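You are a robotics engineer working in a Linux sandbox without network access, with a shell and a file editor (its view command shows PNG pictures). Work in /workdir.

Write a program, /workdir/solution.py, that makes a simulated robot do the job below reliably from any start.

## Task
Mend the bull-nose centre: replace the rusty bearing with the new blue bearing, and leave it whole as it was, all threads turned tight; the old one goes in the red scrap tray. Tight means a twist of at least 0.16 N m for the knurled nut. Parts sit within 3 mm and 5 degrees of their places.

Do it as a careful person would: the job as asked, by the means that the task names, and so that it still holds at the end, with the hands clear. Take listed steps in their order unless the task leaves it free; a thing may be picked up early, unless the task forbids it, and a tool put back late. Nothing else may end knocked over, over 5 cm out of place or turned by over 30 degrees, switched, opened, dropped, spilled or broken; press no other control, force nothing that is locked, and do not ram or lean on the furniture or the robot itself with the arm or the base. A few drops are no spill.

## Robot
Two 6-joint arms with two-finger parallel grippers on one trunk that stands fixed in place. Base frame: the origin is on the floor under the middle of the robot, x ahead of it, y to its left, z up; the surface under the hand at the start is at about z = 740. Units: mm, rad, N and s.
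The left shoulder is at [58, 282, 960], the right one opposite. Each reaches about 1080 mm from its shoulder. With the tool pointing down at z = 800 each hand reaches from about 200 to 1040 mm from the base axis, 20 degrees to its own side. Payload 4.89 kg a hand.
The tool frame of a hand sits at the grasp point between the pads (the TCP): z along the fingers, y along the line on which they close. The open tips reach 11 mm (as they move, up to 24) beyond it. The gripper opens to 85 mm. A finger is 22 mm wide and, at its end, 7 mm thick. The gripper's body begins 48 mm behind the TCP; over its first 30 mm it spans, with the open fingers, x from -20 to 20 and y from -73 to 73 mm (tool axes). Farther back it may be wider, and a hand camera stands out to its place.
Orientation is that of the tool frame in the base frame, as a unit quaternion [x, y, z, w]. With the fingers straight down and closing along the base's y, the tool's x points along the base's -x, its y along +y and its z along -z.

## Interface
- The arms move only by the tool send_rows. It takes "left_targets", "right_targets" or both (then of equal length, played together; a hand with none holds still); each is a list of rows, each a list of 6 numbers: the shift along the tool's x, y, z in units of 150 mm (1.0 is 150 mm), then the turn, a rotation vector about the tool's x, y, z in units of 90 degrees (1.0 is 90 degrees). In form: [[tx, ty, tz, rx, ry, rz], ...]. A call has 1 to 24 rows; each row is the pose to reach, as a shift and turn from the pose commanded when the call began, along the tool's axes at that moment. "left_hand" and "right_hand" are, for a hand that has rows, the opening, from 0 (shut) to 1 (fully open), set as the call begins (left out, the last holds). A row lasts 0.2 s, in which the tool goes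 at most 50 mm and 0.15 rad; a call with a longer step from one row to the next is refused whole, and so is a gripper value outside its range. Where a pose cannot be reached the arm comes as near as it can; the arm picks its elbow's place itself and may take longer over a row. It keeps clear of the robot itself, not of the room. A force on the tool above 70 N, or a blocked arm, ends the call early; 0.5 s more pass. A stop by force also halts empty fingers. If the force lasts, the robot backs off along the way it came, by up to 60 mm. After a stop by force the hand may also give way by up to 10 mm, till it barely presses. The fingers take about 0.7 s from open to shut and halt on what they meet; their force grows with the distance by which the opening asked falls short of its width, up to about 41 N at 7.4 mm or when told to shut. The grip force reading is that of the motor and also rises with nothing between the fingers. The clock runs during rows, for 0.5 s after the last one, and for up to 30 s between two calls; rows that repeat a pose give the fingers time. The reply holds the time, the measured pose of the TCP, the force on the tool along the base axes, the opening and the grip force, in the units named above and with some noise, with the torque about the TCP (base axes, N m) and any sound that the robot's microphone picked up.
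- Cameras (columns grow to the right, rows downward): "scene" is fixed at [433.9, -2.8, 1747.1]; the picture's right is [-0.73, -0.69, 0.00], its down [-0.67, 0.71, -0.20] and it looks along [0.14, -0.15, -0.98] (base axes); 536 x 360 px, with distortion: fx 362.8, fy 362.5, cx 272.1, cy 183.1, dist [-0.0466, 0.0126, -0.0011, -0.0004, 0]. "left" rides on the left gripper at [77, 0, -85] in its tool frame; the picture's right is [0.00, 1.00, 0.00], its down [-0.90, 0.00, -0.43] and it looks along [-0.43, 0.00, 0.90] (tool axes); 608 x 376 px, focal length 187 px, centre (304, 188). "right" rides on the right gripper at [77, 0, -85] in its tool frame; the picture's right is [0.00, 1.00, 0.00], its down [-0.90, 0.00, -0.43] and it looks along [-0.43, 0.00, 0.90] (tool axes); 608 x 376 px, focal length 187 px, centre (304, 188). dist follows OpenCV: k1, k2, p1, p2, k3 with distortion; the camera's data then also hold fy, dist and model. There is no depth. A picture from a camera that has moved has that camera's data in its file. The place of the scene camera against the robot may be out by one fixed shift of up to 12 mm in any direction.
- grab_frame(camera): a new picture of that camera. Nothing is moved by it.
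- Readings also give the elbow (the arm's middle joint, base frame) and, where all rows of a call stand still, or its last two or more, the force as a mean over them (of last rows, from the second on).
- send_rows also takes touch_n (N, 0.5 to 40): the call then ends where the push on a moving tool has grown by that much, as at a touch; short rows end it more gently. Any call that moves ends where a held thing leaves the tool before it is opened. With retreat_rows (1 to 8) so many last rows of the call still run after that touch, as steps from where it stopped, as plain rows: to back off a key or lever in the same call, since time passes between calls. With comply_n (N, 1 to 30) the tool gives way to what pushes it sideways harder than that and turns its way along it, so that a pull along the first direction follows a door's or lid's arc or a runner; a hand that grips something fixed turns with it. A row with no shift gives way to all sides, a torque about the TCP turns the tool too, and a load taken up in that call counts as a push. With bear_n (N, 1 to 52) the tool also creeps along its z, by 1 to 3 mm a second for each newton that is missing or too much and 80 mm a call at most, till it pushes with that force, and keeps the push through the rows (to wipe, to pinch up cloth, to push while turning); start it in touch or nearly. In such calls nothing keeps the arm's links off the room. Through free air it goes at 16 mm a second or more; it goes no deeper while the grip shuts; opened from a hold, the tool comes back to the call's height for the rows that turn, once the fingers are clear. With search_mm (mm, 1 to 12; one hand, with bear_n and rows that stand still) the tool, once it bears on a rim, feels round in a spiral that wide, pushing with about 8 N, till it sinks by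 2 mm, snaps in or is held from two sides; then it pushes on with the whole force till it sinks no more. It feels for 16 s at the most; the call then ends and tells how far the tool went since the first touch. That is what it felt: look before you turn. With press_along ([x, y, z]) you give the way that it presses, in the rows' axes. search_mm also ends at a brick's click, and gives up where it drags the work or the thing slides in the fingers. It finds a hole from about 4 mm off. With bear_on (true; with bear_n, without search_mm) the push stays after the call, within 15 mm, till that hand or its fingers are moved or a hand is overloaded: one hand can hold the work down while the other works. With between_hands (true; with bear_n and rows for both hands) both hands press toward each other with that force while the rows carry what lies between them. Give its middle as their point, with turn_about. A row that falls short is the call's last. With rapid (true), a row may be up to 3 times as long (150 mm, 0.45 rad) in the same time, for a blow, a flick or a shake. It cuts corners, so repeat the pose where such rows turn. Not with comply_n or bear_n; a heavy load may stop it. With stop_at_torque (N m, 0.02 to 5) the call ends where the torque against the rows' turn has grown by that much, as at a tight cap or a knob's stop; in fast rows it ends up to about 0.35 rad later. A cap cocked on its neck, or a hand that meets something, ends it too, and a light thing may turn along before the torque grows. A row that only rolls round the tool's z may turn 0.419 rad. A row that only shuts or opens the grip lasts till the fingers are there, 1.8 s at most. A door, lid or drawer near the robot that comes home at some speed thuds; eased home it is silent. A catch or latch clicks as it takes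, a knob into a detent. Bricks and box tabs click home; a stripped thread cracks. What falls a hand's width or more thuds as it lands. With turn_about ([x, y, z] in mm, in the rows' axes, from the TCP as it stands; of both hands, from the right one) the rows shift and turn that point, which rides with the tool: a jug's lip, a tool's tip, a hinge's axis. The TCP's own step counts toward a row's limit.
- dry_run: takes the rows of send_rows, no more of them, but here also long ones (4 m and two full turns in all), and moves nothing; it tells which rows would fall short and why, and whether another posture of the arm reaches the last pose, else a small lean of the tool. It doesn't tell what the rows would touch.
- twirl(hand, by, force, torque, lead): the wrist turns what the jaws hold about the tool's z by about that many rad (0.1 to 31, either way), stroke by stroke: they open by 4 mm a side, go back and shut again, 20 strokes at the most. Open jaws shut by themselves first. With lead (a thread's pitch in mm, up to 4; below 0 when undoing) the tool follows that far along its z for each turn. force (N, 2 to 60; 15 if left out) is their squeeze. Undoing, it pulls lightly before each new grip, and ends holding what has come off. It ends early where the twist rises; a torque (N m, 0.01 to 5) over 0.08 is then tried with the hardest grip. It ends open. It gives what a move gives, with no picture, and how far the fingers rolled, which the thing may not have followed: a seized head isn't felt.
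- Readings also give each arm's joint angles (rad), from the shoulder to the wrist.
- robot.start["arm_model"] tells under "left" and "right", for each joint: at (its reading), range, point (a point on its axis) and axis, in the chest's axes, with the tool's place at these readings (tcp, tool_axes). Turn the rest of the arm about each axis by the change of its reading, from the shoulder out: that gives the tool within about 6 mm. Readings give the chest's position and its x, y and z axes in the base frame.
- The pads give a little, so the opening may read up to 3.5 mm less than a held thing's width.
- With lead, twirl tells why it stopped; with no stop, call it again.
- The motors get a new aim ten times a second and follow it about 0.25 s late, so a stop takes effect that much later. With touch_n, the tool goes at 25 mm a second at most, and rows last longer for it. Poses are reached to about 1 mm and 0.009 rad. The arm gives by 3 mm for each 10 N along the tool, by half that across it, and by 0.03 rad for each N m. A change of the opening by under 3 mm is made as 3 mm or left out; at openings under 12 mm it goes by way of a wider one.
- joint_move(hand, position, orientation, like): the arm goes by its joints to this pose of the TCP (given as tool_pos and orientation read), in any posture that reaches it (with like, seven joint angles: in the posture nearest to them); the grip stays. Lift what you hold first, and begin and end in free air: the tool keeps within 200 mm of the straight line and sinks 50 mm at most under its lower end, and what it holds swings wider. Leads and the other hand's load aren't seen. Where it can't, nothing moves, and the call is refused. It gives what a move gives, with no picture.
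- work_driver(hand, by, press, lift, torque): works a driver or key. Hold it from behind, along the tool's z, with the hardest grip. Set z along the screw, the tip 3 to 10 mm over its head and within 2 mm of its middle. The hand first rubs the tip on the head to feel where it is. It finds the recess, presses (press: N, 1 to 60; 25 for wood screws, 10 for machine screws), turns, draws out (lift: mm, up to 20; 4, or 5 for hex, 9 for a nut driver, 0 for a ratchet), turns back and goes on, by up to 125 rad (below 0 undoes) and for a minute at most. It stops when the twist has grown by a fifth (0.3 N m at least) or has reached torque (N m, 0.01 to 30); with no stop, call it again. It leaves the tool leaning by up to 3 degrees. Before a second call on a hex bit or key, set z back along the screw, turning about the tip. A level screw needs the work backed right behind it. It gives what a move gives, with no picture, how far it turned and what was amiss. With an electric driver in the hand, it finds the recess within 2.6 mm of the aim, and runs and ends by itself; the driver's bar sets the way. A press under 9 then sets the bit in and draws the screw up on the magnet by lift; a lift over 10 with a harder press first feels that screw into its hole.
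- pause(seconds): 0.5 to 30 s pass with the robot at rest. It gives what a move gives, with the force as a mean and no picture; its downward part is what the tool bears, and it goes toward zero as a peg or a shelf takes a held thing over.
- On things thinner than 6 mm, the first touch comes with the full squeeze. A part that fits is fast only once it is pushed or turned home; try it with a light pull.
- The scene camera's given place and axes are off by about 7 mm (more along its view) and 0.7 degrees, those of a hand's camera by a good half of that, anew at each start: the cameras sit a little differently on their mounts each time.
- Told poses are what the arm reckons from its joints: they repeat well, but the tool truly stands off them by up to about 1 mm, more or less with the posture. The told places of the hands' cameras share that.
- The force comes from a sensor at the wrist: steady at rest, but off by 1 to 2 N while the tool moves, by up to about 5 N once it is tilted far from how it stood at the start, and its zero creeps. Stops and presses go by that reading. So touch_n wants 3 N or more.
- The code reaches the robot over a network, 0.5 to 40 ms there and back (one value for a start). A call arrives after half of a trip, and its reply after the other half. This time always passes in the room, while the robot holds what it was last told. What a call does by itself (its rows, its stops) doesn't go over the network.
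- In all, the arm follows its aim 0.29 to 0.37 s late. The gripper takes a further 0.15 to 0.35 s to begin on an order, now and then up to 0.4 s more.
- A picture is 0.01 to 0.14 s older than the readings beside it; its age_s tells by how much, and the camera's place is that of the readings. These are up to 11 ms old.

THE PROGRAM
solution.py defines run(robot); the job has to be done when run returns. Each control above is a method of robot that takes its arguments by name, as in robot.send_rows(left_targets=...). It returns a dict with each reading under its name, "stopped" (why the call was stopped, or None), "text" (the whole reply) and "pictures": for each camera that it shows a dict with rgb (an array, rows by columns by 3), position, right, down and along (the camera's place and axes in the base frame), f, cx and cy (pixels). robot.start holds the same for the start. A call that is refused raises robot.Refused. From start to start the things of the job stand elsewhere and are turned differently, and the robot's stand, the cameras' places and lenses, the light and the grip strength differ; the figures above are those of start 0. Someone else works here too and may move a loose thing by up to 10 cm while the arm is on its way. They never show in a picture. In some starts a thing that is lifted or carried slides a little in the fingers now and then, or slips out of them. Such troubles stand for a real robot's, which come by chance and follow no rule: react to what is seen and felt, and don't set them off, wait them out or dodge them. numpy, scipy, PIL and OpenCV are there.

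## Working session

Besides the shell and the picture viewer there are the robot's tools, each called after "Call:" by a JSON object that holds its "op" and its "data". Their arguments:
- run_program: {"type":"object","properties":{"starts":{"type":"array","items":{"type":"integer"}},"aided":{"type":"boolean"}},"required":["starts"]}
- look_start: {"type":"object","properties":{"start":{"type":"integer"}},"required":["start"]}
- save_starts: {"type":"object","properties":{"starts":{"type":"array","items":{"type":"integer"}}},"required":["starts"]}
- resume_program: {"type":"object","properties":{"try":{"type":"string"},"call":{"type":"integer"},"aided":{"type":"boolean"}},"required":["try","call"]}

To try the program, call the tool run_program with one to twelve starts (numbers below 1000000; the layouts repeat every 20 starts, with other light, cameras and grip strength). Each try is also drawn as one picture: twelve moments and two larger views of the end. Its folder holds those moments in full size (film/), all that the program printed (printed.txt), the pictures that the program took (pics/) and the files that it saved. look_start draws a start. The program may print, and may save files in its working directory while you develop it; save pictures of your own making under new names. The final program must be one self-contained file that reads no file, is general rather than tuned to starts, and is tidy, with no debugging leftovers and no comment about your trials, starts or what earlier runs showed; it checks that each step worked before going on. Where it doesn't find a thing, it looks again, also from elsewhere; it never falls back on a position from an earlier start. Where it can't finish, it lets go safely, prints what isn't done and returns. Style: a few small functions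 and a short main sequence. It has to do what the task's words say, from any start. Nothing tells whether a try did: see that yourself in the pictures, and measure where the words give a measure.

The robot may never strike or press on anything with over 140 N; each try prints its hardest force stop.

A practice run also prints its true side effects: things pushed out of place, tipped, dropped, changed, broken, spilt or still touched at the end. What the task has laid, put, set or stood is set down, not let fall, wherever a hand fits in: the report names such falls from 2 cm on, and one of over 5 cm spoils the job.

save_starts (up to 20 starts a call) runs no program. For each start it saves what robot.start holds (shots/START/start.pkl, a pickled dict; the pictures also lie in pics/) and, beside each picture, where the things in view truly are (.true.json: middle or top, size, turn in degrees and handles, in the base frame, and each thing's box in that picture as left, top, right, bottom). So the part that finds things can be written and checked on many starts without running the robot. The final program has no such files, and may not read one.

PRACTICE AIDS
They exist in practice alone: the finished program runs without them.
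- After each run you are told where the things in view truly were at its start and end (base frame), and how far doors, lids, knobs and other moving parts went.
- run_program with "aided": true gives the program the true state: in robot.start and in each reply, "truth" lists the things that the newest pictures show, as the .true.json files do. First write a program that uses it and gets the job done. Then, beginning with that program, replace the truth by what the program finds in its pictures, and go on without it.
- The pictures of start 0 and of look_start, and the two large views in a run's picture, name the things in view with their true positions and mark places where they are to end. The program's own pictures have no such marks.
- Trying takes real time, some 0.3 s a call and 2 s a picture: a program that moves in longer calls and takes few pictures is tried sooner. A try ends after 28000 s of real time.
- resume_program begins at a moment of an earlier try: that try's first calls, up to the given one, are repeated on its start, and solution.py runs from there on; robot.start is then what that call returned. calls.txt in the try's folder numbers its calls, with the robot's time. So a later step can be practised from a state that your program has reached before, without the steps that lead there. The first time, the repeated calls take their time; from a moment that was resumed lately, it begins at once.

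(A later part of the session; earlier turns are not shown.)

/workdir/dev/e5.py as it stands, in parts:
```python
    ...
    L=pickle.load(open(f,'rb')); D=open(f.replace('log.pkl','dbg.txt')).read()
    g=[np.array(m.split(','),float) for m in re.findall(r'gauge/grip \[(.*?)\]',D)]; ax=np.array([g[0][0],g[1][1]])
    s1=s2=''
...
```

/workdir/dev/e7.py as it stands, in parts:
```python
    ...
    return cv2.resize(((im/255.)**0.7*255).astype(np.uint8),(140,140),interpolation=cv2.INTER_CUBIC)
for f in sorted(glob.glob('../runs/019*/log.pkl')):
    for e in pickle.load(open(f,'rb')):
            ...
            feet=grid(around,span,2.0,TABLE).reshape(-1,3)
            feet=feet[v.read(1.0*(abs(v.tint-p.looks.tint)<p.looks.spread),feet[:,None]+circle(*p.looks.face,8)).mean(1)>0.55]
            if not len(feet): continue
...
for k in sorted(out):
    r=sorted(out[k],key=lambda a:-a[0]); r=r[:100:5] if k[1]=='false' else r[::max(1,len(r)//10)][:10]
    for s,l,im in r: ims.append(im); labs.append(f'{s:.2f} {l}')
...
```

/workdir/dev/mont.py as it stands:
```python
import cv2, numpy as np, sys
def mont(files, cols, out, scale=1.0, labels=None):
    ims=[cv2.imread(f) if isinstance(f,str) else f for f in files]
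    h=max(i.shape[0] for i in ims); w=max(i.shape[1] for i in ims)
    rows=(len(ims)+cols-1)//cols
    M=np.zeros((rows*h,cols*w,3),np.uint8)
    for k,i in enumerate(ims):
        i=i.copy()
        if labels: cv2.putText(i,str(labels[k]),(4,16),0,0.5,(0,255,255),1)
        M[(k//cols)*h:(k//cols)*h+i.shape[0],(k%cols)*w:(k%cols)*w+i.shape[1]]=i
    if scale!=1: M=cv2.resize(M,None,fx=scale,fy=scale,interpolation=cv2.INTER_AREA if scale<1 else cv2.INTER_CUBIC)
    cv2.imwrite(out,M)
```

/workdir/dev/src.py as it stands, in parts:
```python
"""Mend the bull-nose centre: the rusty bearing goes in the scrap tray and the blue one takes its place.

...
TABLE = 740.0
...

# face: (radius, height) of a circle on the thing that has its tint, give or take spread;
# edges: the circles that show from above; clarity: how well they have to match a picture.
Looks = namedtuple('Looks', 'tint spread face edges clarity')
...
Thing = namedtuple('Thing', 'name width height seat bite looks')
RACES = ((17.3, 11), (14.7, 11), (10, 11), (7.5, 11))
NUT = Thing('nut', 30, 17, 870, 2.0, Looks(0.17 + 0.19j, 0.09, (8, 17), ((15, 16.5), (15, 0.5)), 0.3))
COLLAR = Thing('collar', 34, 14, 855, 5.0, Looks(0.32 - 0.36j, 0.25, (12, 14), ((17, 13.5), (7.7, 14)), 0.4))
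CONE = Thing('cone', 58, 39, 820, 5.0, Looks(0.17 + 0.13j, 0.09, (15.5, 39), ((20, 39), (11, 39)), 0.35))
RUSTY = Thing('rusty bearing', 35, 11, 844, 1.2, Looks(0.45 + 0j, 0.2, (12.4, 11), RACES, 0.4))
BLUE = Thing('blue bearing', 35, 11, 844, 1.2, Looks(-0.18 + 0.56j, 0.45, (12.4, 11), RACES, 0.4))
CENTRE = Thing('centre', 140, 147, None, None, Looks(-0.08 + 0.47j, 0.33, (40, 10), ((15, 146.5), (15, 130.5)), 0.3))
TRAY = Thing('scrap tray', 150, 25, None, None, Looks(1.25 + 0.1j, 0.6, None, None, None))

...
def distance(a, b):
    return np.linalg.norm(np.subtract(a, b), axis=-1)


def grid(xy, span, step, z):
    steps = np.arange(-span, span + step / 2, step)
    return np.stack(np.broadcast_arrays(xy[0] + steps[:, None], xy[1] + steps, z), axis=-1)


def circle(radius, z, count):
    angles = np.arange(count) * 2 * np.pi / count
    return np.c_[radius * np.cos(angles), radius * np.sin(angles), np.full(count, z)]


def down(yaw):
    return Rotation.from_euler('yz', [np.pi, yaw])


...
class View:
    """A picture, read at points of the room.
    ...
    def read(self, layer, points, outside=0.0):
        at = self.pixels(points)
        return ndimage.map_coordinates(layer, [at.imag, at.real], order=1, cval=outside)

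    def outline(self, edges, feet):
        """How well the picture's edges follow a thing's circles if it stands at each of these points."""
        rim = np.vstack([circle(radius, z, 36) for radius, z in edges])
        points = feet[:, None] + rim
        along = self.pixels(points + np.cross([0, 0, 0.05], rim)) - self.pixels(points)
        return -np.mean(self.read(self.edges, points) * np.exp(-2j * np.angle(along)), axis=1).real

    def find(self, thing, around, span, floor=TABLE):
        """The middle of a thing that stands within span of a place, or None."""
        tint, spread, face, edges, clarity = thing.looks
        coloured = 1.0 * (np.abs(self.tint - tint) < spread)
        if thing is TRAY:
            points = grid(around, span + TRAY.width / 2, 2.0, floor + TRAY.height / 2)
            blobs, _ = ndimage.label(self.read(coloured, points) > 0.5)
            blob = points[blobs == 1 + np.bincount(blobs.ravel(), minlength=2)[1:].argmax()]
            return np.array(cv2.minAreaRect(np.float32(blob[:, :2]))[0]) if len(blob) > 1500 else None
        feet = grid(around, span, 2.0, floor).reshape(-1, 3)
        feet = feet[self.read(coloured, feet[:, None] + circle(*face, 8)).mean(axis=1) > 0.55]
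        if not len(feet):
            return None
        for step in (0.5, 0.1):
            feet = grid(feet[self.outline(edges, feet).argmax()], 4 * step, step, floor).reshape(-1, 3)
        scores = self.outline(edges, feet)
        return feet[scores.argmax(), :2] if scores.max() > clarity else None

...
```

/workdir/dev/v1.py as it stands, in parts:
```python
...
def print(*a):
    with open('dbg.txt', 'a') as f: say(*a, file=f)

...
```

View /workdir/dev/m1.png

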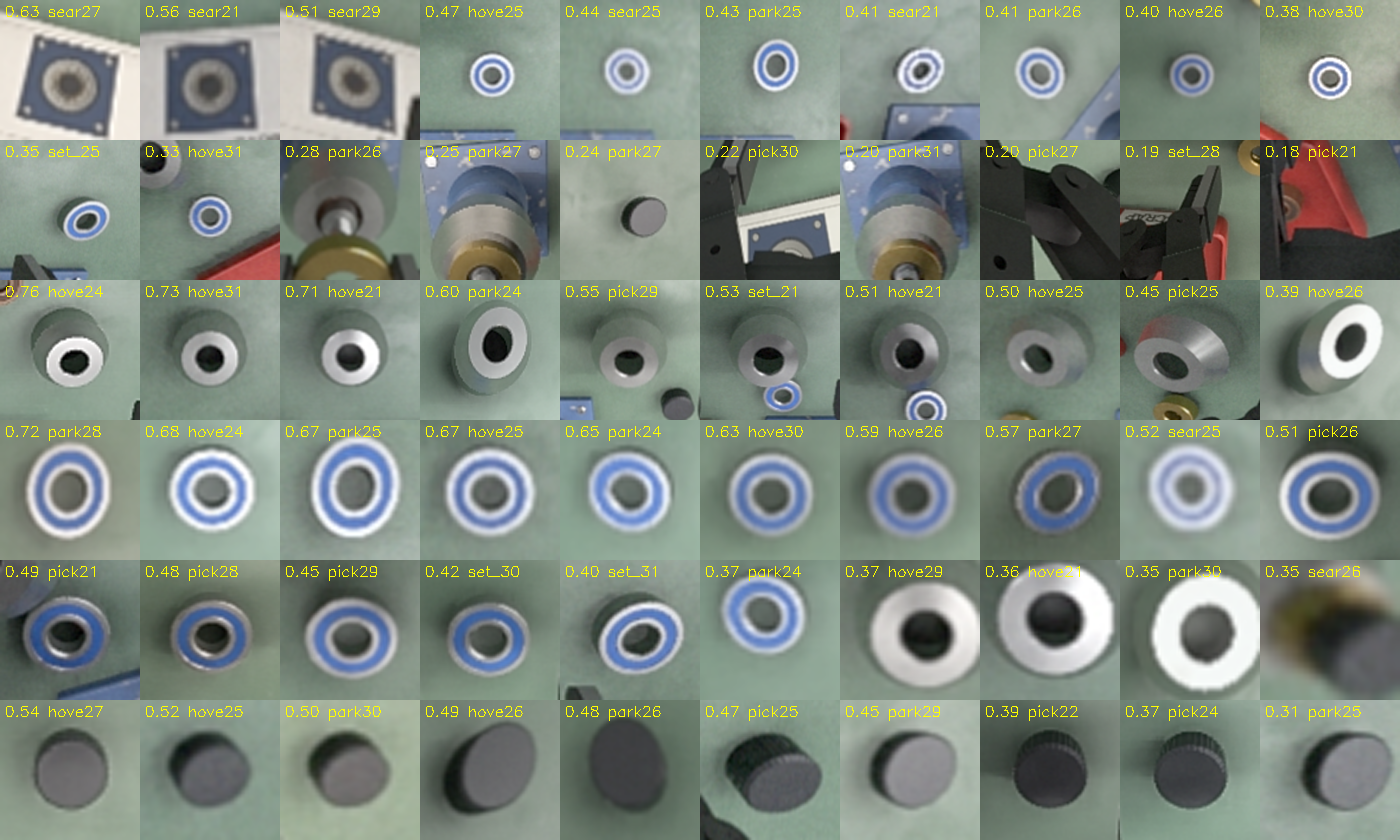

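```bash
cd /workdir/dev && python - <<'E'
import pickle,glob
from src import *
np.set_printoptions(precision=1,suppress=True,linewidth=200)
for s in (21,26,29):
    print(s)
    for e in pickle.load(open(f'../runs/019_start{s}/log.pkl','rb')):
        R=Rotation.from_quat(e['quat']); p=e['pic']
        A=np.transpose([p['right'],p['down'],p['along']])
        nom=np.transpose([[0,1,0],[-0.9026,0,-0.4305],[-0.4305,0,0.9026]])
        d=Rotation.from_matrix(R.inv().as_matrix()@A@nom.T).as_rotvec(degrees=True)
        print('  ',e['n'],e['tag'][-22:],e['pos'],'yaw %.0f'%np.degrees((R*down(0).inv()).as_rotvec()[2]),p['position']-e['pos']-R.apply([77,0,-85]),d.round(2).tolist())
print(p.keys())
E
```

```text
21
   4 survey/search/look [640.2, -200.5, 1089.6] yaw 0 [-1.8  0.3 -0.4] [-0.04, 0.04, -0.02]
   6 survey/search/look [639.9, 79.8, 1090.1] yaw 0 [-1.7  0.3 -0.6] [-0.02, 0.04, -0.03]
   9 gauge/see_nut/look [732.4, 45.7, 937.4] yaw -90 [-0.2  1.8 -0.5] [0.02, -0.08, -0.09]
   12 gauge/see_nut/look [731.8, 46.0, 937.3] yaw 90 [-0.2 -1.3 -0.7] [0.09, 0.03, -0.04]
   22 gauge/see_nut/look [739.9, 49.6, 937.0] yaw -0 [-1.8  0.2 -0.6] [0.0, -0.03, -0.09]
   78 park/look [739.9, 50.6, 925.0] yaw 174 [ 1.1  0.2 -0.7] [-0.03, 0.03, -0.08]
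   85 park/set_down/look [695.7, 177.9, 806.8] yaw -0 [-1.6  0.4 -0.8] [0.01, 0.04, -0.08]
   96 park/look [739.9, 50.4, 924.1] yaw -0 [-1.9  0.2 -0.7] [-0.01, -0.06, -0.1]
   102 park/set_down/look [643.4, -213.2, 803.6] yaw -0 [-1.8  0.  -0.4] [-0.03, 0.02, -0.06]
   113 park/look [740.7, 50.2, 924.8] yaw -0 [-1.7  0.3 -1. ] [0.04, -0.06, -0.09]
   115 park/look [610.1, 25.7, 944.9] yaw -0 [-1.5  0.2 -0.7] [0.04, 0.06, -0.06]
   121 park/set_down/look [612.3, 6.3, 829.2] yaw -0 [-1.7  0.  -0.5] [0.09, 0.05, -0.11]
   134 scrap/hover/look [752.6, -104.0, 925.4] yaw -0 [-1.8  0.2 -0.9] [0.09, -0.03, -0.07]
   140 scrap/set_down/look [761.4, -96.9, 800.9] yaw -0 [-1.9  0.3 -0.8] [-0.04, -0.03, -0.05]
   143 tch/pick_up/hover/look [652.9, 14.9, 925.5] yaw -0 [-1.4  0.3 -0.8] [0.01, -0.04, -0.09]
   146 fetch/pick_up/look [661.7, 18.5, 800.4] yaw -20 [-1.8  0.5 -0.6] [0.1, 0.01, -0.04]
   165 tch/pick_up/hover/look [611.5, 6.3, 925.4] yaw -0 [-1.7  0.1 -0.4] [0.04, 0.05, -0.11]
   168 fetch/pick_up/look [611.6, 6.0, 829.4] yaw -0 [-1.7  0.4 -0.9] [0.07, -0.01, -0.03]
   188 tch/pick_up/hover/look [643.2, -213.5, 925.6] yaw -0 [-1.5  0.3 -0.7] [0.02, -0.02, -0.04]
   191 fetch/pick_up/look [642.3, -213.8, 804.0] yaw -0 [-1.6  0.5 -0.7] [0.05, 0.0, -0.03]
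   208 tch/pick_up/hover/look [695.6, 178.4, 925.2] yaw -0 [-1.8  0.4 -0.8] [0.02, 0.01, -0.03]
   211 fetch/pick_up/look [696.6, 177.8, 807.4] yaw -0 [-1.6  0.  -0.7] [-0.01, 0.0, -0.13]
26
   4 survey/search/look [639.9, -199.9, 1089.9] yaw -0 [0.4 0.5 0.3] [-0.04, 0.01, 0.04]
   6 survey/search/look [639.7, 80.5, 1089.7] yaw -0 [0.3 0.2 0.3] [-0.09, 0.09, 0.05]
   8 survey/search/look [740.0, -90.1, 1090.5] yaw -0 [0.4 0.7 0.3] [-0.07, 0.09, 0.04]
   13 gauge/see_nut/look [736.0, 48.8, 937.2] yaw -90 [-1.4 -0.5 -0.9] [0.06, 0.09, 0.09]
   16 gauge/see_nut/look [735.9, 48.7, 936.7] yaw 90 [-1.2 -0.4 -1. ] [-0.11, -0.09, -0.01]
   26 gauge/see_nut/look [739.9, 50.5, 937.3] yaw -0 [-0.8 -0.9 -0.8] [-0.07, 0.02, -0.01]
   83 park/look [740.2, 50.1, 925.3] yaw 130 [-1.2 -0.3 -0.9] [0.04, -0.08, 0.05]
   89 park/set_down/look [611.9, 7.2, 807.3] yaw 0 [-1.  -0.6 -1.1] [-0.06, 0.02, 0.09]
   100 park/look [739.6, 50.7, 924.9] yaw 0 [-0.9 -0.4 -1. ] [-0.07, 0.03, 0.1]
   106 park/set_down/look [664.6, -60.6, 803.9] yaw -0 [-1.2 -0.5 -0.9] [-0.05, 0.11, -0.03]
   117 park/look [740.0, 51.0, 924.5] yaw 0 [-0.8 -0.4 -0.7] [-0.03, 0.05, 0.09]
   123 park/set_down/look [696.1, 179.5, 828.9] yaw -0 [-1.  -0.7 -1. ] [-0.06, 0.05, 0.05]
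   136 scrap/hover/look [505.7, -92.0, 925.1] yaw 0 [-1.  -0.5 -1. ] [-0.06, 0.01, 0.02]
   142 scrap/set_down/look [512.1, -86.0, 801.4] yaw 0 [-0.9 -0.7 -1. ] [0.01, 0.02, 0.01]
   145 tch/pick_up/hover/look [826.9, 50.0, 924.7] yaw 0 [-0.7 -0.5 -0.9] [0.02, 0.07, 0.02]
   148 fetch/pick_up/look [828.5, 51.2, 800.8] yaw -40 [-1.2 -0.7 -0.9] [-0.07, 0.05, 0.02]
   151 tch/pick_up/hover/look [828.5, 50.9, 925.0] yaw -0 [-0.9 -0.7 -1. ] [-0.01, 0.12, -0.0]
   153 tch/pick_up/hover/look [823.0, -16.3, 924.3] yaw -0 [-0.7 -0.6 -0.8] [-0.04, 0.11, 0.06]
   156 fetch/pick_up/look [823.1, -15.5, 801.2] yaw 130 [-1.2 -0.3 -0.9] [0.07, 0.02, 0.09]
   176 free_hands/park/look [739.4, 50.3, 925.1] yaw 0 [-0.9 -0.3 -0.7] [-0.0, 0.02, 0.03]
   182 nds/park/set_down/look [736.3, -116.7, 800.9] yaw 0 [-1.  -0.6 -1.2] [-0.0, 0.04, 0.06]
   185 tch/pick_up/hover/look [736.2, -116.8, 925.0] yaw 0 [-1.1 -0.5 -0.8] [-0.01, 0.06, 0.04]
   188 fetch/pick_up/look [733.8, -116.9, 801.3] yaw 0 [-1.1 -0.1 -0.8] [-0.02, 0.05, 0.05]
   207 tch/pick_up/hover/look [696.1, 179.1, 924.2] yaw 0 [-0.8 -0.6 -1.3] [-0.09, 0.01, 0.04]
   210 fetch/pick_up/look [696.7, 179.9, 829.1] yaw 0 [-1.  -0.4 -1. ] [-0.04, 0.09, 0.06]
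   230 tch/pick_up/hover/look [663.8, -61.2, 924.5] yaw 0 [-0.6 -0.6 -0.8] [-0.04, 0.07, 0.06]
   233 fetch/pick_up/look [665.7, -60.7, 803.8] yaw 0 [-0.9 -0.6 -0.6] [-0.13, 0.08, 0.07]
   250 tch/pick_up/hover/look [612.5, 6.8, 924.6] yaw 0 [-1.  -0.4 -1.1] [-0.12, 0.06, 0.04]
   253 fetch/pick_up/look [614.3, 6.9, 807.9] yaw 0 [-0.8 -0.7 -1.2] [-0.11, 0.09, 0.04]
29
   4 survey/search/look [640.4, -199.7, 1090.1] yaw 0 [-0.4 -0.4  0.1] [-0.03, -0.13, -0.03]
   6 survey/search/look [640.2, 80.1, 1089.7] yaw 0 [-0.1  0.   0.2] [-0.06, -0.08, -0.01]
   9 gauge/see_nut/look [691.1, 47.3, 937.6] yaw -90 [-0.5 -0.2  0.1] [-0.03, 0.02, -0.06]
   12 gauge/see_nut/look [691.3, 47.6, 936.9] yaw 90 [-0.3 -0.3  0.4] [0.1, -0.08, -0.04]
   22 gauge/see_nut/look [690.9, 50.0, 937.0] yaw -0 [-0.4 -0.6  0.3] [-0.15, -0.02, -0.08]
   78 park/look [691.0, 49.4, 925.0] yaw 176 [-0.6 -0.1  0.4] [0.14, -0.01, 0.03]
   85 park/set_down/look [646.2, 177.6, 806.8] yaw -0 [ 0.1 -0.4  0.4] [-0.05, -0.04, -0.1]
   96 park/look [689.7, 49.9, 925.2] yaw -0 [-0.2 -0.5  0.5] [-0.05, -0.02, -0.1]
   102 park/set_down/look [594.4, -46.3, 804.0] yaw -0 [-0.3 -0.5  0.2] [-0.07, -0.06, -0.08]
   114 park/look [689.7, 49.4, 924.6] yaw -0 [0.  0.1 0.5] [-0.04, -0.04, -0.09]
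   120 park/set_down/look [582.4, 133.8, 829.5] yaw -0 [-0.4 -0.2  0.3] [0.0, -0.06, -0.09]
   133 scrap/hover/look [658.8, -189.8, 925.1] yaw -0 [ 0.  -0.2  0.2] [-0.06, -0.11, -0.09]
   139 scrap/set_down/look [657.2, -185.5, 800.5] yaw 0 [-0.4 -0.3  0.6] [-0.04, -0.02, -0.0]
   142 tch/pick_up/hover/look [698.5, -81.8, 924.7] yaw 0 [-0.2 -0.2  0.3] [-0.11, -0.1, -0.02]
   145 fetch/pick_up/look [697.4, -80.1, 800.8] yaw 40 [-0.7  0.1  0.4] [0.02, -0.12, -0.05]
   164 tch/pick_up/hover/look [582.5, 133.8, 924.7] yaw -0 [-0.7 -0.2  0.1] [-0.09, -0.1, -0.05]
   167 fetch/pick_up/look [584.1, 134.1, 829.6] yaw -0 [-0.5 -0.2  0.2] [-0.12, -0.1, -0.07]
   186 tch/pick_up/hover/look [593.8, -46.3, 925.0] yaw -0 [-0.2 -0.2  0.3] [-0.14, -0.01, -0.06]
   189 fetch/pick_up/look [595.8, -45.6, 804.3] yaw -0 [-0.8 -0.6  0.3] [-0.09, -0.1, -0.07]
   206 tch/pick_up/hover/look [647.1, 177.4, 925.4] yaw -0 [-0.2 -0.2  0.1] [-0.07, -0.12, -0.04]
   209 fetch/pick_up/look [649.4, 177.3, 807.0] yaw -0 [-0.6 -0.5 -0.1] [-0.09, -0.09, -0.05]
dict_keys(['position', 'right', 'down', 'along', 'f', 'cx', 'cy', 'age_s', 'rgb'])
```

```bash
cd /workdir/dev && cat > e8.py <<'E'
import pickle,sys,glob,re
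from src import *
np.set_printoptions(precision=1,suppress=True,linewidth=220,sign=' ')
def mk(p,edges): return p._replace(looks=p.looks._replace(edges=edges,clarity=0))
variants={'nut':[NUT,mk(NUT,((14.5,17),)),mk(NUT,((14,17),)),mk(NUT,((14.5,17),(14.5,0.5)))]}
P={p.name:p for p in (NUT,COLLAR,CONE,RUSTY,BLUE)}
rows=[]
for f in sorted(glob.glob('../runs/019*/log.pkl')):
    L={e['n']:e for e in pickle.load(open(f,'rb'))}; D=open(f.replace('log.pkl','dbg.txt')).read()
    g=[np.array(m.split(','),float) for m in re.findall(r'gauge/grip \[(.*?)\]',D)]; ax=np.array([g[0][0],g[1][1]])
    res={}
    def err(e,p,xy,floor):
        R=Rotation.from_quat(e['quat']); v=View(e['pic'],0); v.eye=e['pos']+R.apply([77,0,-85])
        out=[]
        for q in variants.get(p.name,[p]):
            s=v.find(q,xy,15,floor); out.append([*R.inv().apply([*(s-xy),0])[:2],v.outline(q.looks.edges,np.array([[*s,floor]]))[0]] if s is not None else [np.nan]*3)
        return np.array(out)
    st=[err(e,NUT,ax,870) for e in L.values() if 'see_nut' in e['tag']]
    for l in D.split('\n'):
        m=re.match(r'\s*GRIP (.*) foot \[(.*)\] yaw',l)
        if m: part=P[m[1]]; foot=np.array(m[2].split(),float)
        m=re.match(r'\s*(\d+) t=\d+ \w (\S+) \[(.*?)\]',l)
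        if m and m[2].endswith('set_down/release'): exp=np.array(m[3].split(','),float)[:2]+down(0).apply(foot)[:2]
        m=re.match(r'\s*FIND (\d+) ',l)
        if m and L[int(m[1])]['tag'].endswith('set_down/look') and part.name not in res: res[part.name]=err(L[int(m[1])],part,exp,744 if part is RUSTY else 740)
    ref=res['collar'][0][:2]
    print(f[8:19],'collar',ref,'| cone',res['cone'][0][:2]-ref,'rusty',res['rusty bearing'][0][:2]-ref,'nut x',res['nut'][:,0]-ref[0],'sc',res['nut'][:,2].round(2).tolist())
    print('      stack x',*[s[:,0]-ref[0] for s in st],'y',*[s[:,1]-ref[1] for s in st], st[2][:,2].round(2).tolist())
E
python e8.py; python summ.py 019
```

```text
019_start21 collar [ 6.6 -3. ] | cone [-0.4  0.5] rusty [-0.2  0. ] nut x [-1.4 -0.3 -0.3 -0.8] sc [0.49, 0.66, 0.61, 0.48]
      stack x [-1.   0.1  0.3 -0.4] [-1.4 -1.  -1.2 -1. ] [-0.6  0.2 -1.  -0. ] y [-0.1 -0.4 -0.2 -0.4] [-0.3 -0.   0.5 -0. ] [-0.3 -0.2 -0.2 -0.3] [0.47, 0.65, 0.63, 0.49]
019_start22 collar [ 4.5 -2.9] | cone [-1.  -0.8] rusty [ 0.  -0.2] nut x [-1.4 -0.  -0.2 -0.9] sc [0.38, 0.59, 0.63, 0.44]
      stack x [ 1.9 -0.6 -0.5 -0.6] [ 0.7  0.7  0.2  1. ] [ 0.4  0.2  0.4  0.3] y [-0.8 -0.  -0.   0.2] [ 0.1  0.1 -0.   0.1] [-0.7 -0.6 -0.7 -0.7] [0.43, 0.6, 0.67, 0.47]
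019_start24 collar [ 0.9 -2.5] | cone [-1.1  0. ] rusty [ 1.1  0.5] nut x [-0.7  0.7  0.7  0. ] sc [0.4, 0.61, 0.67, 0.45]
      stack x [-0.5  0.2  0.2 -0.2] [ 0.2  0.2 -1.   0.4] [-0.3  0.   0.2  0.1] y [-0.1  0.1  0.   0.3] [-0.1 -0.1 -0.4 -0.1] [-0.2 -0.1 -0.1 -0.2] [0.44, 0.59, 0.67, 0.49]
019_start25 collar [ 0.1  5.9] | cone [ 0.   0.8] rusty [ 0.2 -0.1] nut x [ 0.3  0.8 -0.7  0.5] sc [0.47, 0.59, 0.58, 0.44]
      stack x [ 0.2 -1.  -0.7  0.8] [-0.2 -0.3 -0.5  0. ] [ 0.1  0.6 -0.5  0.5] y [ 0.1  0.7  0.6  0.4] [ 0.4  0.9  0.5  0.9] [ 0.3 -0.   0.1 -0. ] [0.49, 0.62, 0.59, 0.47]
019_start26 collar [-3.7  2.9] | cone [-0.   0.2] rusty [ 0.2  0.5] nut x [ 0.1  0.8  1.   0.6] sc [0.5, 0.59, 0.52, 0.48]
      stack x [ 0.2  1.  -1.1  0.9] [-1.1 -1.  -0.8 -0.5] [ 0.5  1.  -0.6  1. ] y [-0.2 -0.4 -0.2 -0.3] [-0.4 -0.5  0.3 -0.6] [-0.4 -0.2 -0.7 -0.2] [0.5, 0.63, 0.61, 0.49]
019_start27 collar [ 0.2 -3.3] | cone [-0.2  0. ] rusty [-0.2  0.4] nut x [ 0.4  0.9 -0.7  0.8] sc [0.5, 0.63, 0.59, 0.47]
      stack x [ 0.2  0.8 -0.5  0.3] [-0.7 -0.8 -0.7 -0.3] [ 0.2  0.7 -0.3  0.3] y [-0.1 -0.2 -0.1 -0.1] [-0.5 -0.8 -1.  -0.2] [-0.1  0.  -0.1 -0.1] [0.48, 0.61, 0.62, 0.47]
019_start28 collar [ 2.5  1.9] | cone [-0.9  0.2] rusty [-0.2  0.4] nut x [-1.1  0.1  0.4 -0.5] sc [0.38, 0.62, 0.66, 0.44]
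      stack x [ 0.6  0.7  0.7  0.4] [ 0.7  0.4 -0.2  0.3] [ 0.2  0.8  0.6  0.6] y [ 1.3 -0.  -0.  -0.5] [-1.  -0.7 -0.7 -0.3] [ 0.1 -0.1 -0.  -0.2] [0.44, 0.59, 0.65, 0.48]
019_start29 collar [-2. -2.] | cone [-1.2 -0.2] rusty [-0.5 -0. ] nut x [-0.6  0.4  0.8 -0.2] sc [0.39, 0.59, 0.64, 0.43]
      stack x [ 2.9  0.4  0.5  0.1] [-2.5 -0.5 -1.1 -1.7] [-0.3 -0.1  0.1 -0. ] y [-0.4 -0.4 -0.4 -0.4] [-0.4 -0.6 -0.7 -0.6] [-0.1  0.  -0.  -0.1] [0.39, 0.53, 0.61, 0.44]
019_start30 collar [ 0.3 -0.8] | cone [ 0.3  0.3] rusty [ 0.6  0.1] nut x [ 0.1  1.   1.   0.6] sc [0.47, 0.63, 0.59, 0.47]
      stack x [ 0.1  0.9 -0.4  0.9] [-0.2 -0.1  0.1  0.1] [ 1.6  1.4  1.5  2. ] y [-0.7 -0.6 -0.5 -0.6] [-0.8 -0.9 -1.3 -0.9] [-1.2 -0.9 -1.  -0.8] [0.49, 0.65, 0.63, 0.5]
019_start31 collar [ 0.6  1.3] | cone [-0.6 -0.3] rusty [ 0.2  0.1] nut x [-0.5  0.6  0.9 -0. ] sc [0.4, 0.63, 0.67, 0.46]
      stack x [-0.5  0.6  1.  -0.1] [ 0.3  0.2 -0.9  0.5] [ 0.4  0.5  0.5  0.5] y [-0.1 -0.4 -0.8 -0.5] [-0.1  0.1  0.3  0.1] [ 0.1  0.   0.   0.1] [0.42, 0.56, 0.61, 0.43]
019_start21 r blue[-0.2  0.1][-0.1] cone[-0.3  0.5][0.3] coll[-0.2  0. ][-0.2] nut[0. 0.][-0.1] 
019_start22 r blue[ 0.4 -0.2][0.4] cone[ 1.1 -0.3][32.9, 13.2, 10.0, 0.1] coll[ 0.8 -0.4][1.4] nut[ 0.8 -0.3][0.0] 
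019_start24 l blue[ 0.2 -0.3][0.1] cone[0.6 0.2][27.4, -0.1] coll[ 0.  -0.3][-0.2] nut[ 0.3 -0.2][-0.2] 
      158 t=366 r fetch/pick_up [653.7, 54.7, 862.5] F=[-1.4, -0.5, -0.3] w=0.0   ['stopped in row 5 (right hand): the held thing left the tool; the commanded pose is now the measured one']
      158 fetch/pick_up !!! Mishap the rusty bearing slipped out of the hand
019_start25 r blue[0.4 0.4][0.0] cone[-0.2  0.1][-0.1] coll[ 0.3 -0.1][0.0] nut[-0.2  0.1][0.0] 
      148 t=350 r fetch/pick_up [639.8, 27.9, 908.8] F=[-0.7, 0.1, -0.6] w=0.0   ['stopped in row 7 (right hand): the held thing left the tool; the commanded pose is now the measured one']
      148 fetch/pick_up !!! Mishap the blue bearing slipped out of the hand
019_start26 l blue[ 0.  -0.3][22.9, 23.0, 22.7, 22.8, 22.7] blue[0.3 0. ][0.1] cone[ 0.  -0.1][0.2] coll[ 0.4 -0.3][-0.1] nut[-0.1 -0.3][0.2] 
      147 fetch/pick_up !!! Mishap the blue bearing is no longer there
      173 fit !!! Mishap the blue bearing does not go over the shaft
019_start27 r blue[-0.3  0. ][0.1] cone[0.9 0.2][0.0] coll[ 0.1 -0.1][0.0] nut[-0.1  0.1][0.1] 
      189 fetch/pick_up !!! Mishap the collar is no longer there
019_start28 r blue[0.  0.2][0.0] cone[ 0.6 -0.1][-0.2] coll[0.2 0.1][-0.2] nut[ 0.2 -0.4][-0.1] 
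019_start29 r blue[ 0.5 -0.1][-0.1] cone[-0.2  0.2][-0.3] coll[0.2 0.1][-0.5] nut[0.5 0. ][0.0] 
019_start30 r blue[ 0.4 -0.2][0.0] cone[-0.1 -0.5][7.3, 0.0] coll[0.7 0. ][-0.1] nut[ 0.7 -0.2][-0.1] 
      FORCE 118 t=299 r park/set_down [612.8, 44.6, 793.6] F=[-1.6, -2.2, 17.6] w=47.1   
      FORCE 119 t=300 r park/set_down/feel [613.3, 44.7, 798.3] F=[-0.3, -1.1, 9.9] w=42.9 TOUCH  
      153 t=361 l fetch/pick_up [859.2, 35.7, 856.2] F=[0.4, 0.0, 0.1] w=0.0   ['stopped in row 5 (left hand): the held thing left the tool; the commanded pose is now the measured one']
      153 fetch/pick_up !!! Mishap the blue bearing slipped out of the hand
019_start31 r blue[0.2 0.1][0.2] cone[0.4 0.2][0.0] coll[0.1 0. ][-0.3] nut[-0.3 -0.1][-0.1] 
      144 fetch/pick_up !!! Mishap the blue bearing is no longer there
```

```bash
cd /workdir/dev && python - <<'E'
s=open('src.py').read()
s=s.replace('''# face: (radius, height) of a circle on the thing that has its tint, give or take spread;
# edges: the circles that show from above; clarity: how well they have to match a picture.''','''# Circles are (radius, height). face: circles on the thing that have its tint, give or take spread;
# edges: the circles that show from above; clarity: how well they have to match a picture.''')
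s=s.replace('''NUT = Thing('nut', 30, 17, 870, 2.0, Looks(0.17 + 0.19j, 0.09, (8, 17), ((15, 16.5), (15, 0.5)), 0.3))
COLLAR = Thing('collar', 34, 14, 855, 5.0, Looks(0.32 - 0.36j, 0.25, (12, 14), ((17, 13.5), (7.7, 14)), 0.4))
CONE = Thing('cone', 58, 39, 820, 5.0, Looks(0.17 + 0.13j, 0.09, (15.5, 39), ((20, 39), (11, 39)), 0.35))
RUSTY = Thing('rusty bearing', 35, 11, 844, 1.2, Looks(0.45 + 0j, 0.2, (12.4, 11), RACES, 0.4))
BLUE = Thing('blue bearing', 35, 11, 844, 1.2, Looks(-0.18 + 0.56j, 0.45, (12.4, 11), RACES, 0.4))
CENTRE = Thing('centre', 140, 147, None, None, Looks(-0.08 + 0.47j, 0.33, (40, 10), ((15, 146.5), (15, 130.5)), 0.3))
''','''NUT = Thing('nut', 30, 17, 870, 2.0, Looks(0.17 + 0.19j, 0.09, ((3, 17), (11, 17)), ((14.3, 17),), 0.42))
COLLAR = Thing('collar', 34, 14, 855, 5.0, Looks(0.32 - 0.36j, 0.25, ((12, 14),), ((17, 13.5), (7.7, 14)), 0.4))
CONE = Thing('cone', 58, 39, 820, 5.0, Looks(0.17 + 0.13j, 0.09, ((13.5, 39), (17.5, 39)), ((20, 39), (11, 39)), 0.35))
RUSTY = Thing('rusty bearing', 35, 11, 844, 1.2, Looks(0.45 + 0j, 0.2, ((12.4, 11),), RACES, 0.4))
BLUE = Thing('blue bearing', 35, 11, 844, 1.2, Looks(-0.18 + 0.56j, 0.45, ((12.4, 11),), RACES, 0.4))
CENTRE = Thing('centre', 140, 147, None, None,
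               Looks(-0.08 + 0.47j, 0.33, ((40, 10),), ((15, 146.5), (15, 130.5)), 0.3))
''')
s=s.replace('''        feet = feet[self.read(coloured, feet[:, None] + circle(*face, 8)).mean(axis=1) > 0.55]
''','''        for radius, z in face:
            feet = feet[self.read(coloured, feet[:, None] + circle(radius, z, 8)).mean(axis=1) > 0.55]
''')
open('src.py','w').write(s)
for n in ('e6.py','e7.py'):
    t=open(n).read()
    t=t.replace("feet=feet[v.read(1.0*(abs(v.tint-p.looks.tint)<p.looks.spread),feet[:,None]+circle(*p.looks.face,8)).mean(1)>0.55]","for c in p.looks.face: feet=feet[v.read(1.0*(abs(v.tint-p.looks.tint)<p.looks.spread),feet[:,None]+circle(*c,8)).mean(1)>0.55]")
    open(n,'w').write(t)
E
python e6.py | grep -E "nut|cone"; sed -i 's/r\[:100:5\]/r[:40:2]/' e7.py; python e7.py
```

```text
('cone', 'hover', 'false') 100 0.52(30:156) 0.47(30:146) 0.43(21:134) 0.39(22:96) 0.38(26:83) 0.33(30:164)
('cone', 'hover', 'true') 10 0.65(26:207) 0.67(25:173) 0.70(22:163) 0.71(21:165) 0.72(29:164) 0.72(30:199)
('cone', 'near', 'false') 92 0.25(29:139) 0.25(21:140) 0.22(30:149) 0.20(31:139) 0.20(27:198) 0.19(31:153)
('cone', 'near', 'true') 20 0.47(31:120) 0.48(31:175) 0.49(25:119) 0.51(22:166) 0.51(24:126) 0.51(26:123)
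('cone', 'search', 'false') 22 0.63(28:6) 0.63(27:6) 0.63(22:4) 0.60(26:8) 0.57(29:6) 0.56(21:6)
('nut', 'hover', 'false') 96 0.63(26:151) 0.61(25:151) 0.61(21:143) 0.59(24:181) 0.57(31:142) 0.56(21:134)
('nut', 'hover', 'true') 10 0.55(21:208) 0.55(25:215) 0.55(26:250) 0.56(28:207) 0.56(29:206) 0.57(24:247)
('nut', 'near', 'false') 91 0.42(26:182) 0.42(22:144) 0.34(25:144) 0.31(31:102) 0.29(30:172) 0.29(25:154)
('nut', 'near', 'true') 20 0.53(25:85) 0.55(24:250) 0.56(26:253) 0.56(28:210) 0.57(21:85) 0.57(22:85)
('nut', 'search', 'false') 22 0.60(24:8) 0.56(28:6) 0.53(22:6) 0.52(31:4) 0.52(24:4) 0.52(22:4)
```

View /workdir/dev/m1.png

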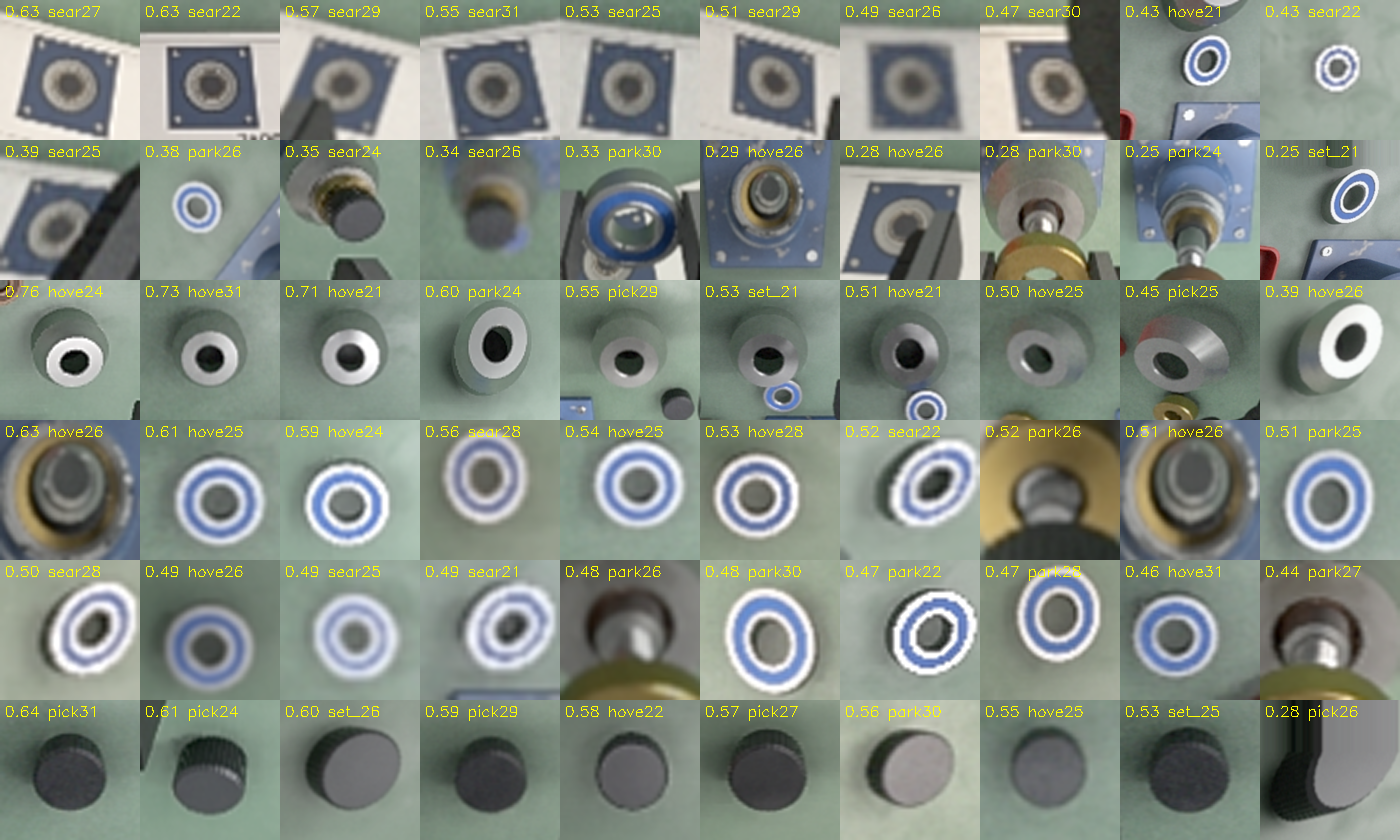

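```bash
cd /workdir/dev && cat > e9.py <<'E'
import pickle,sys,glob,re
from src import *
N={NUT:'knurled nut',CONE:'centre cone'}
res={}
for f in sorted(glob.glob('../runs/019*/log.pkl')):
    for e in pickle.load(open(f,'rb')):
        tag=e['tag'].split('/')[-2]
        if tag not in ('hover','park','search','pick_up','set_down','see_nut'): continue
        v=View(e['pic'],0); T={t['name']:t for t in e['truth']}
        for p,n in N.items():
          for lim in (0.25,0.35,0.45,0.55):
            if tag=='see_nut' and p is CONE: continue
            fl=870 if tag=='see_nut' else TABLE
            span,around=(300,(680,0)) if tag=='search' else (130 if fl==TABLE else 24,e['pos'][:2])
            feet=grid(around,span,2.0,fl).reshape(-1,3)
            col=1.0*((abs(v.tint-p.looks.tint)<p.looks.spread)&(abs(v.edges)<lim))
            for c in p.looks.face: feet=feet[v.read(col,feet[:,None]+circle(*c,8)).mean(1)>0.55]
            sc=v.outline(p.looks.edges,feet) if len(feet) else np.zeros(0)
            there=n in T and abs(T[n]['foot_top_z'][0]-fl)<6
            near=distance(feet[:,:2],T[n]['centre'][:2])<(25 if tag=='search' else 14) if there else np.zeros(len(feet),bool)
            far=distance(feet[:,:2],T[n]['centre'][:2])>35 if there else ~near
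            kind={'pick_up':'near','set_down':'near','park':'hover'}.get(tag,tag)
            if there and distance(T[n]['centre'][:2],e['pos'][:2])<(15 if kind!='search' else 999): res.setdefault((p.name,kind,'true',lim),[]).append((round(sc[near].max(initial=0),2),f[17:19],e['n']))
            if far.any(): res.setdefault((p.name,kind,'false',lim),[]).append((round(sc[far].max(),2),f[17:19],e['n']))
for k in sorted(res):
    r=sorted(res[k],reverse=k[2]=='false'); print(k,len(r),' '.join(f'{a:.2f}({b}:{c})' for a,b,c in r[:6]))
E
python e9.py
```

```text
('cone', 'hover', 'false', 0.25) 50 0.16(22:78) 0.15(29:142) 0.15(22:210) 0.14(26:83) 0.14(24:83) 0.13(30:164)
('cone', 'hover', 'false', 0.35) 73 0.21(30:146) 0.20(29:78) 0.19(28:78) 0.19(22:78) 0.18(22:210) 0.17(30:156)
('cone', 'hover', 'false', 0.45) 83 0.44(30:156) 0.21(30:146) 0.21(29:78) 0.21(22:132) 0.19(28:78) 0.19(22:210)
('cone', 'hover', 'false', 0.55) 92 0.49(30:156) 0.47(30:146) 0.23(30:96) 0.22(26:151) 0.22(22:96) 0.21(29:78)
('cone', 'hover', 'true', 0.25) 10 0.00(21:165) 0.00(22:163) 0.00(24:203) 0.00(25:173) 0.00(26:207) 0.00(28:164)
('cone', 'hover', 'true', 0.35) 10 0.51(26:207) 0.61(25:173) 0.63(27:164) 0.70(22:163) 0.71(21:165) 0.72(29:164)
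('cone', 'hover', 'true', 0.45) 10 0.65(26:207) 0.67(25:173) 0.70(22:163) 0.71(21:165) 0.72(29:164) 0.72(30:199)
('cone', 'hover', 'true', 0.55) 10 0.65(26:207) 0.67(25:173) 0.70(22:163) 0.71(21:165) 0.72(29:164) 0.72(30:199)
('cone', 'near', 'false', 0.25) 71 0.18(26:148) 0.17(30:149) 0.17(24:184) 0.16(22:193) 0.15(30:159) 0.15(24:230)
('cone', 'near', 'false', 0.35) 89 0.25(29:139) 0.18(27:190) 0.18(26:148) 0.17(30:149) 0.17(27:145) 0.17(24:206)
('cone', 'near', 'false', 0.45) 91 0.25(29:139) 0.21(21:140) 0.20(31:139) 0.18(27:198) 0.18(27:190) 0.18(26:148)
('cone', 'near', 'false', 0.55) 91 0.25(29:139) 0.25(21:140) 0.20(31:139) 0.20(27:198) 0.18(27:190) 0.18(26:148)
('cone', 'near', 'true', 0.25) 20 0.36(24:206) 0.44(21:121) 0.45(30:202) 0.47(27:167) 0.47(31:120) 0.48(31:175)
('cone', 'near', 'true', 0.35) 20 0.47(31:120) 0.48(31:175) 0.49(25:119) 0.51(22:166) 0.51(24:126) 0.51(26:123)
('cone', 'near', 'true', 0.45) 20 0.47(31:120) 0.48(31:175) 0.49(25:119) 0.51(22:166) 0.51(24:126) 0.51(26:123)
('cone', 'near', 'true', 0.55) 20 0.47(31:120) 0.48(31:175) 0.49(25:119) 0.51(22:166) 0.51(24:126) 0.51(26:123)
('cone', 'search', 'false', 0.25) 22 0.15(26:8) 0.15(21:6) 0.14(29:4) 0.14(28:4) 0.14(25:6) 0.13(31:4)
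('cone', 'search', 'false', 0.35) 22 0.15(28:4) 0.15(26:8) 0.15(25:6) 0.15(22:6) 0.15(21:6) 0.14(30:6)
('cone', 'search', 'false', 0.45) 22 0.18(26:8) 0.18(25:4) 0.18(24:4) 0.17(26:6) 0.17(22:6) 0.16(22:4)
('cone', 'search', 'false', 0.55) 22 0.60(26:8) 0.46(26:4) 0.34(27:6) 0.32(24:8) 0.31(28:4) 0.30(30:6)
('nut', 'hover', 'false', 0.25) 26 0.25(30:164) 0.24(30:156) 0.24(26:151) 0.24(24:83) 0.22(22:78) 0.20(30:116)
('nut', 'hover', 'false', 0.35) 46 0.32(30:166) 0.32(24:138) 0.26(22:78) 0.25(30:164) 0.24(30:156) 0.24(26:151)
('nut', 'hover', 'false', 0.45) 57 0.43(30:146) 0.34(30:166) 0.32(24:138) 0.26(22:78) 0.26(21:78) 0.25(30:164)
('nut', 'hover', 'false', 0.55) 73 0.44(30:146) 0.34(30:166) 0.32(24:138) 0.26(22:78) 0.26(21:78) 0.25(30:164)
('nut', 'hover', 'true', 0.25) 10 0.00(21:208) 0.00(22:210) 0.00(24:247) 0.00(25:215) 0.00(26:250) 0.00(27:215)
('nut', 'hover', 'true', 0.35) 10 0.00(24:247) 0.00(26:250) 0.00(28:207) 0.54(29:206) 0.55(21:208) 0.55(25:215)
('nut', 'hover', 'true', 0.45) 10 0.55(21:208) 0.55(25:215) 0.55(26:250) 0.56(28:207) 0.56(29:206) 0.57(24:247)
('nut', 'hover', 'true', 0.55) 10 0.55(21:208) 0.55(25:215) 0.55(26:250) 0.56(28:207) 0.56(29:206) 0.57(24:247)
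('nut', 'near', 'false', 0.25) 42 0.28(24:154) 0.24(30:149) 0.24(24:164) 0.23(24:184) 0.22(30:159) 0.20(22:102)
('nut', 'near', 'false', 0.35) 67 0.29(31:102) 0.29(30:172) 0.29(25:154) 0.28(24:154) 0.27(24:106) 0.27(22:193)
('nut', 'near', 'false', 0.45) 76 0.31(31:102) 0.29(30:172) 0.29(25:154) 0.29(24:106) 0.28(29:139) 0.28(24:154)
('nut', 'near', 'false', 0.55) 85 0.31(31:102) 0.29(30:172) 0.29(25:154) 0.29(24:106) 0.28(31:139) 0.28(29:139)
('nut', 'near', 'true', 0.25) 20 0.00(21:85) 0.00(22:85) 0.00(25:85) 0.00(25:218) 0.00(29:85) 0.00(29:209)
('nut', 'near', 'true', 0.35) 20 0.53(25:85) 0.55(24:250) 0.56(26:253) 0.56(28:210) 0.57(21:85) 0.57(22:85)
('nut', 'near', 'true', 0.45) 20 0.53(25:85) 0.55(24:250) 0.56(26:253) 0.56(28:210) 0.57(21:85) 0.57(22:85)
('nut', 'near', 'true', 0.55) 20 0.53(25:85) 0.55(24:250) 0.56(26:253) 0.56(28:210) 0.57(21:85) 0.57(22:85)
('nut', 'search', 'false', 0.25) 22 0.40(31:4) 0.40(29:4) 0.39(30:4) 0.38(26:4) 0.38(21:4) 0.37(31:6)
('nut', 'search', 'false', 0.35) 22 0.40(31:4) 0.40(29:4) 0.39(30:4) 0.38(31:6) 0.38(26:4) 0.38(21:4)
('nut', 'search', 'false', 0.45) 22 0.40(31:4) 0.40(29:4) 0.39(30:4) 0.38(31:6) 0.38(26:4) 0.38(21:4)
('nut', 'search', 'false', 0.55) 22 0.40(31:4) 0.40(29:4) 0.39(30:4) 0.38(31:6) 0.38(26:4) 0.38(21:4)
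('nut', 'see_nut', 'true', 0.25) 30 0.00(24:26) 0.00(25:9) 0.00(25:22) 0.00(29:22) 0.00(30:22) 0.00(31:9)
('nut', 'see_nut', 'true', 0.35) 30 0.46(31:9) 0.47(29:22) 0.49(25:9) 0.50(24:13) 0.50(28:9) 0.50(29:12)
('nut', 'see_nut', 'true', 0.45) 30 0.49(25:9) 0.49(29:22) 0.50(24:13) 0.50(28:9) 0.50(29:12) 0.51(28:12)
('nut', 'see_nut', 'true', 0.55) 30 0.49(25:9) 0.49(29:22) 0.50(24:13) 0.50(28:9) 0.50(29:12) 0.51(28:12)
```

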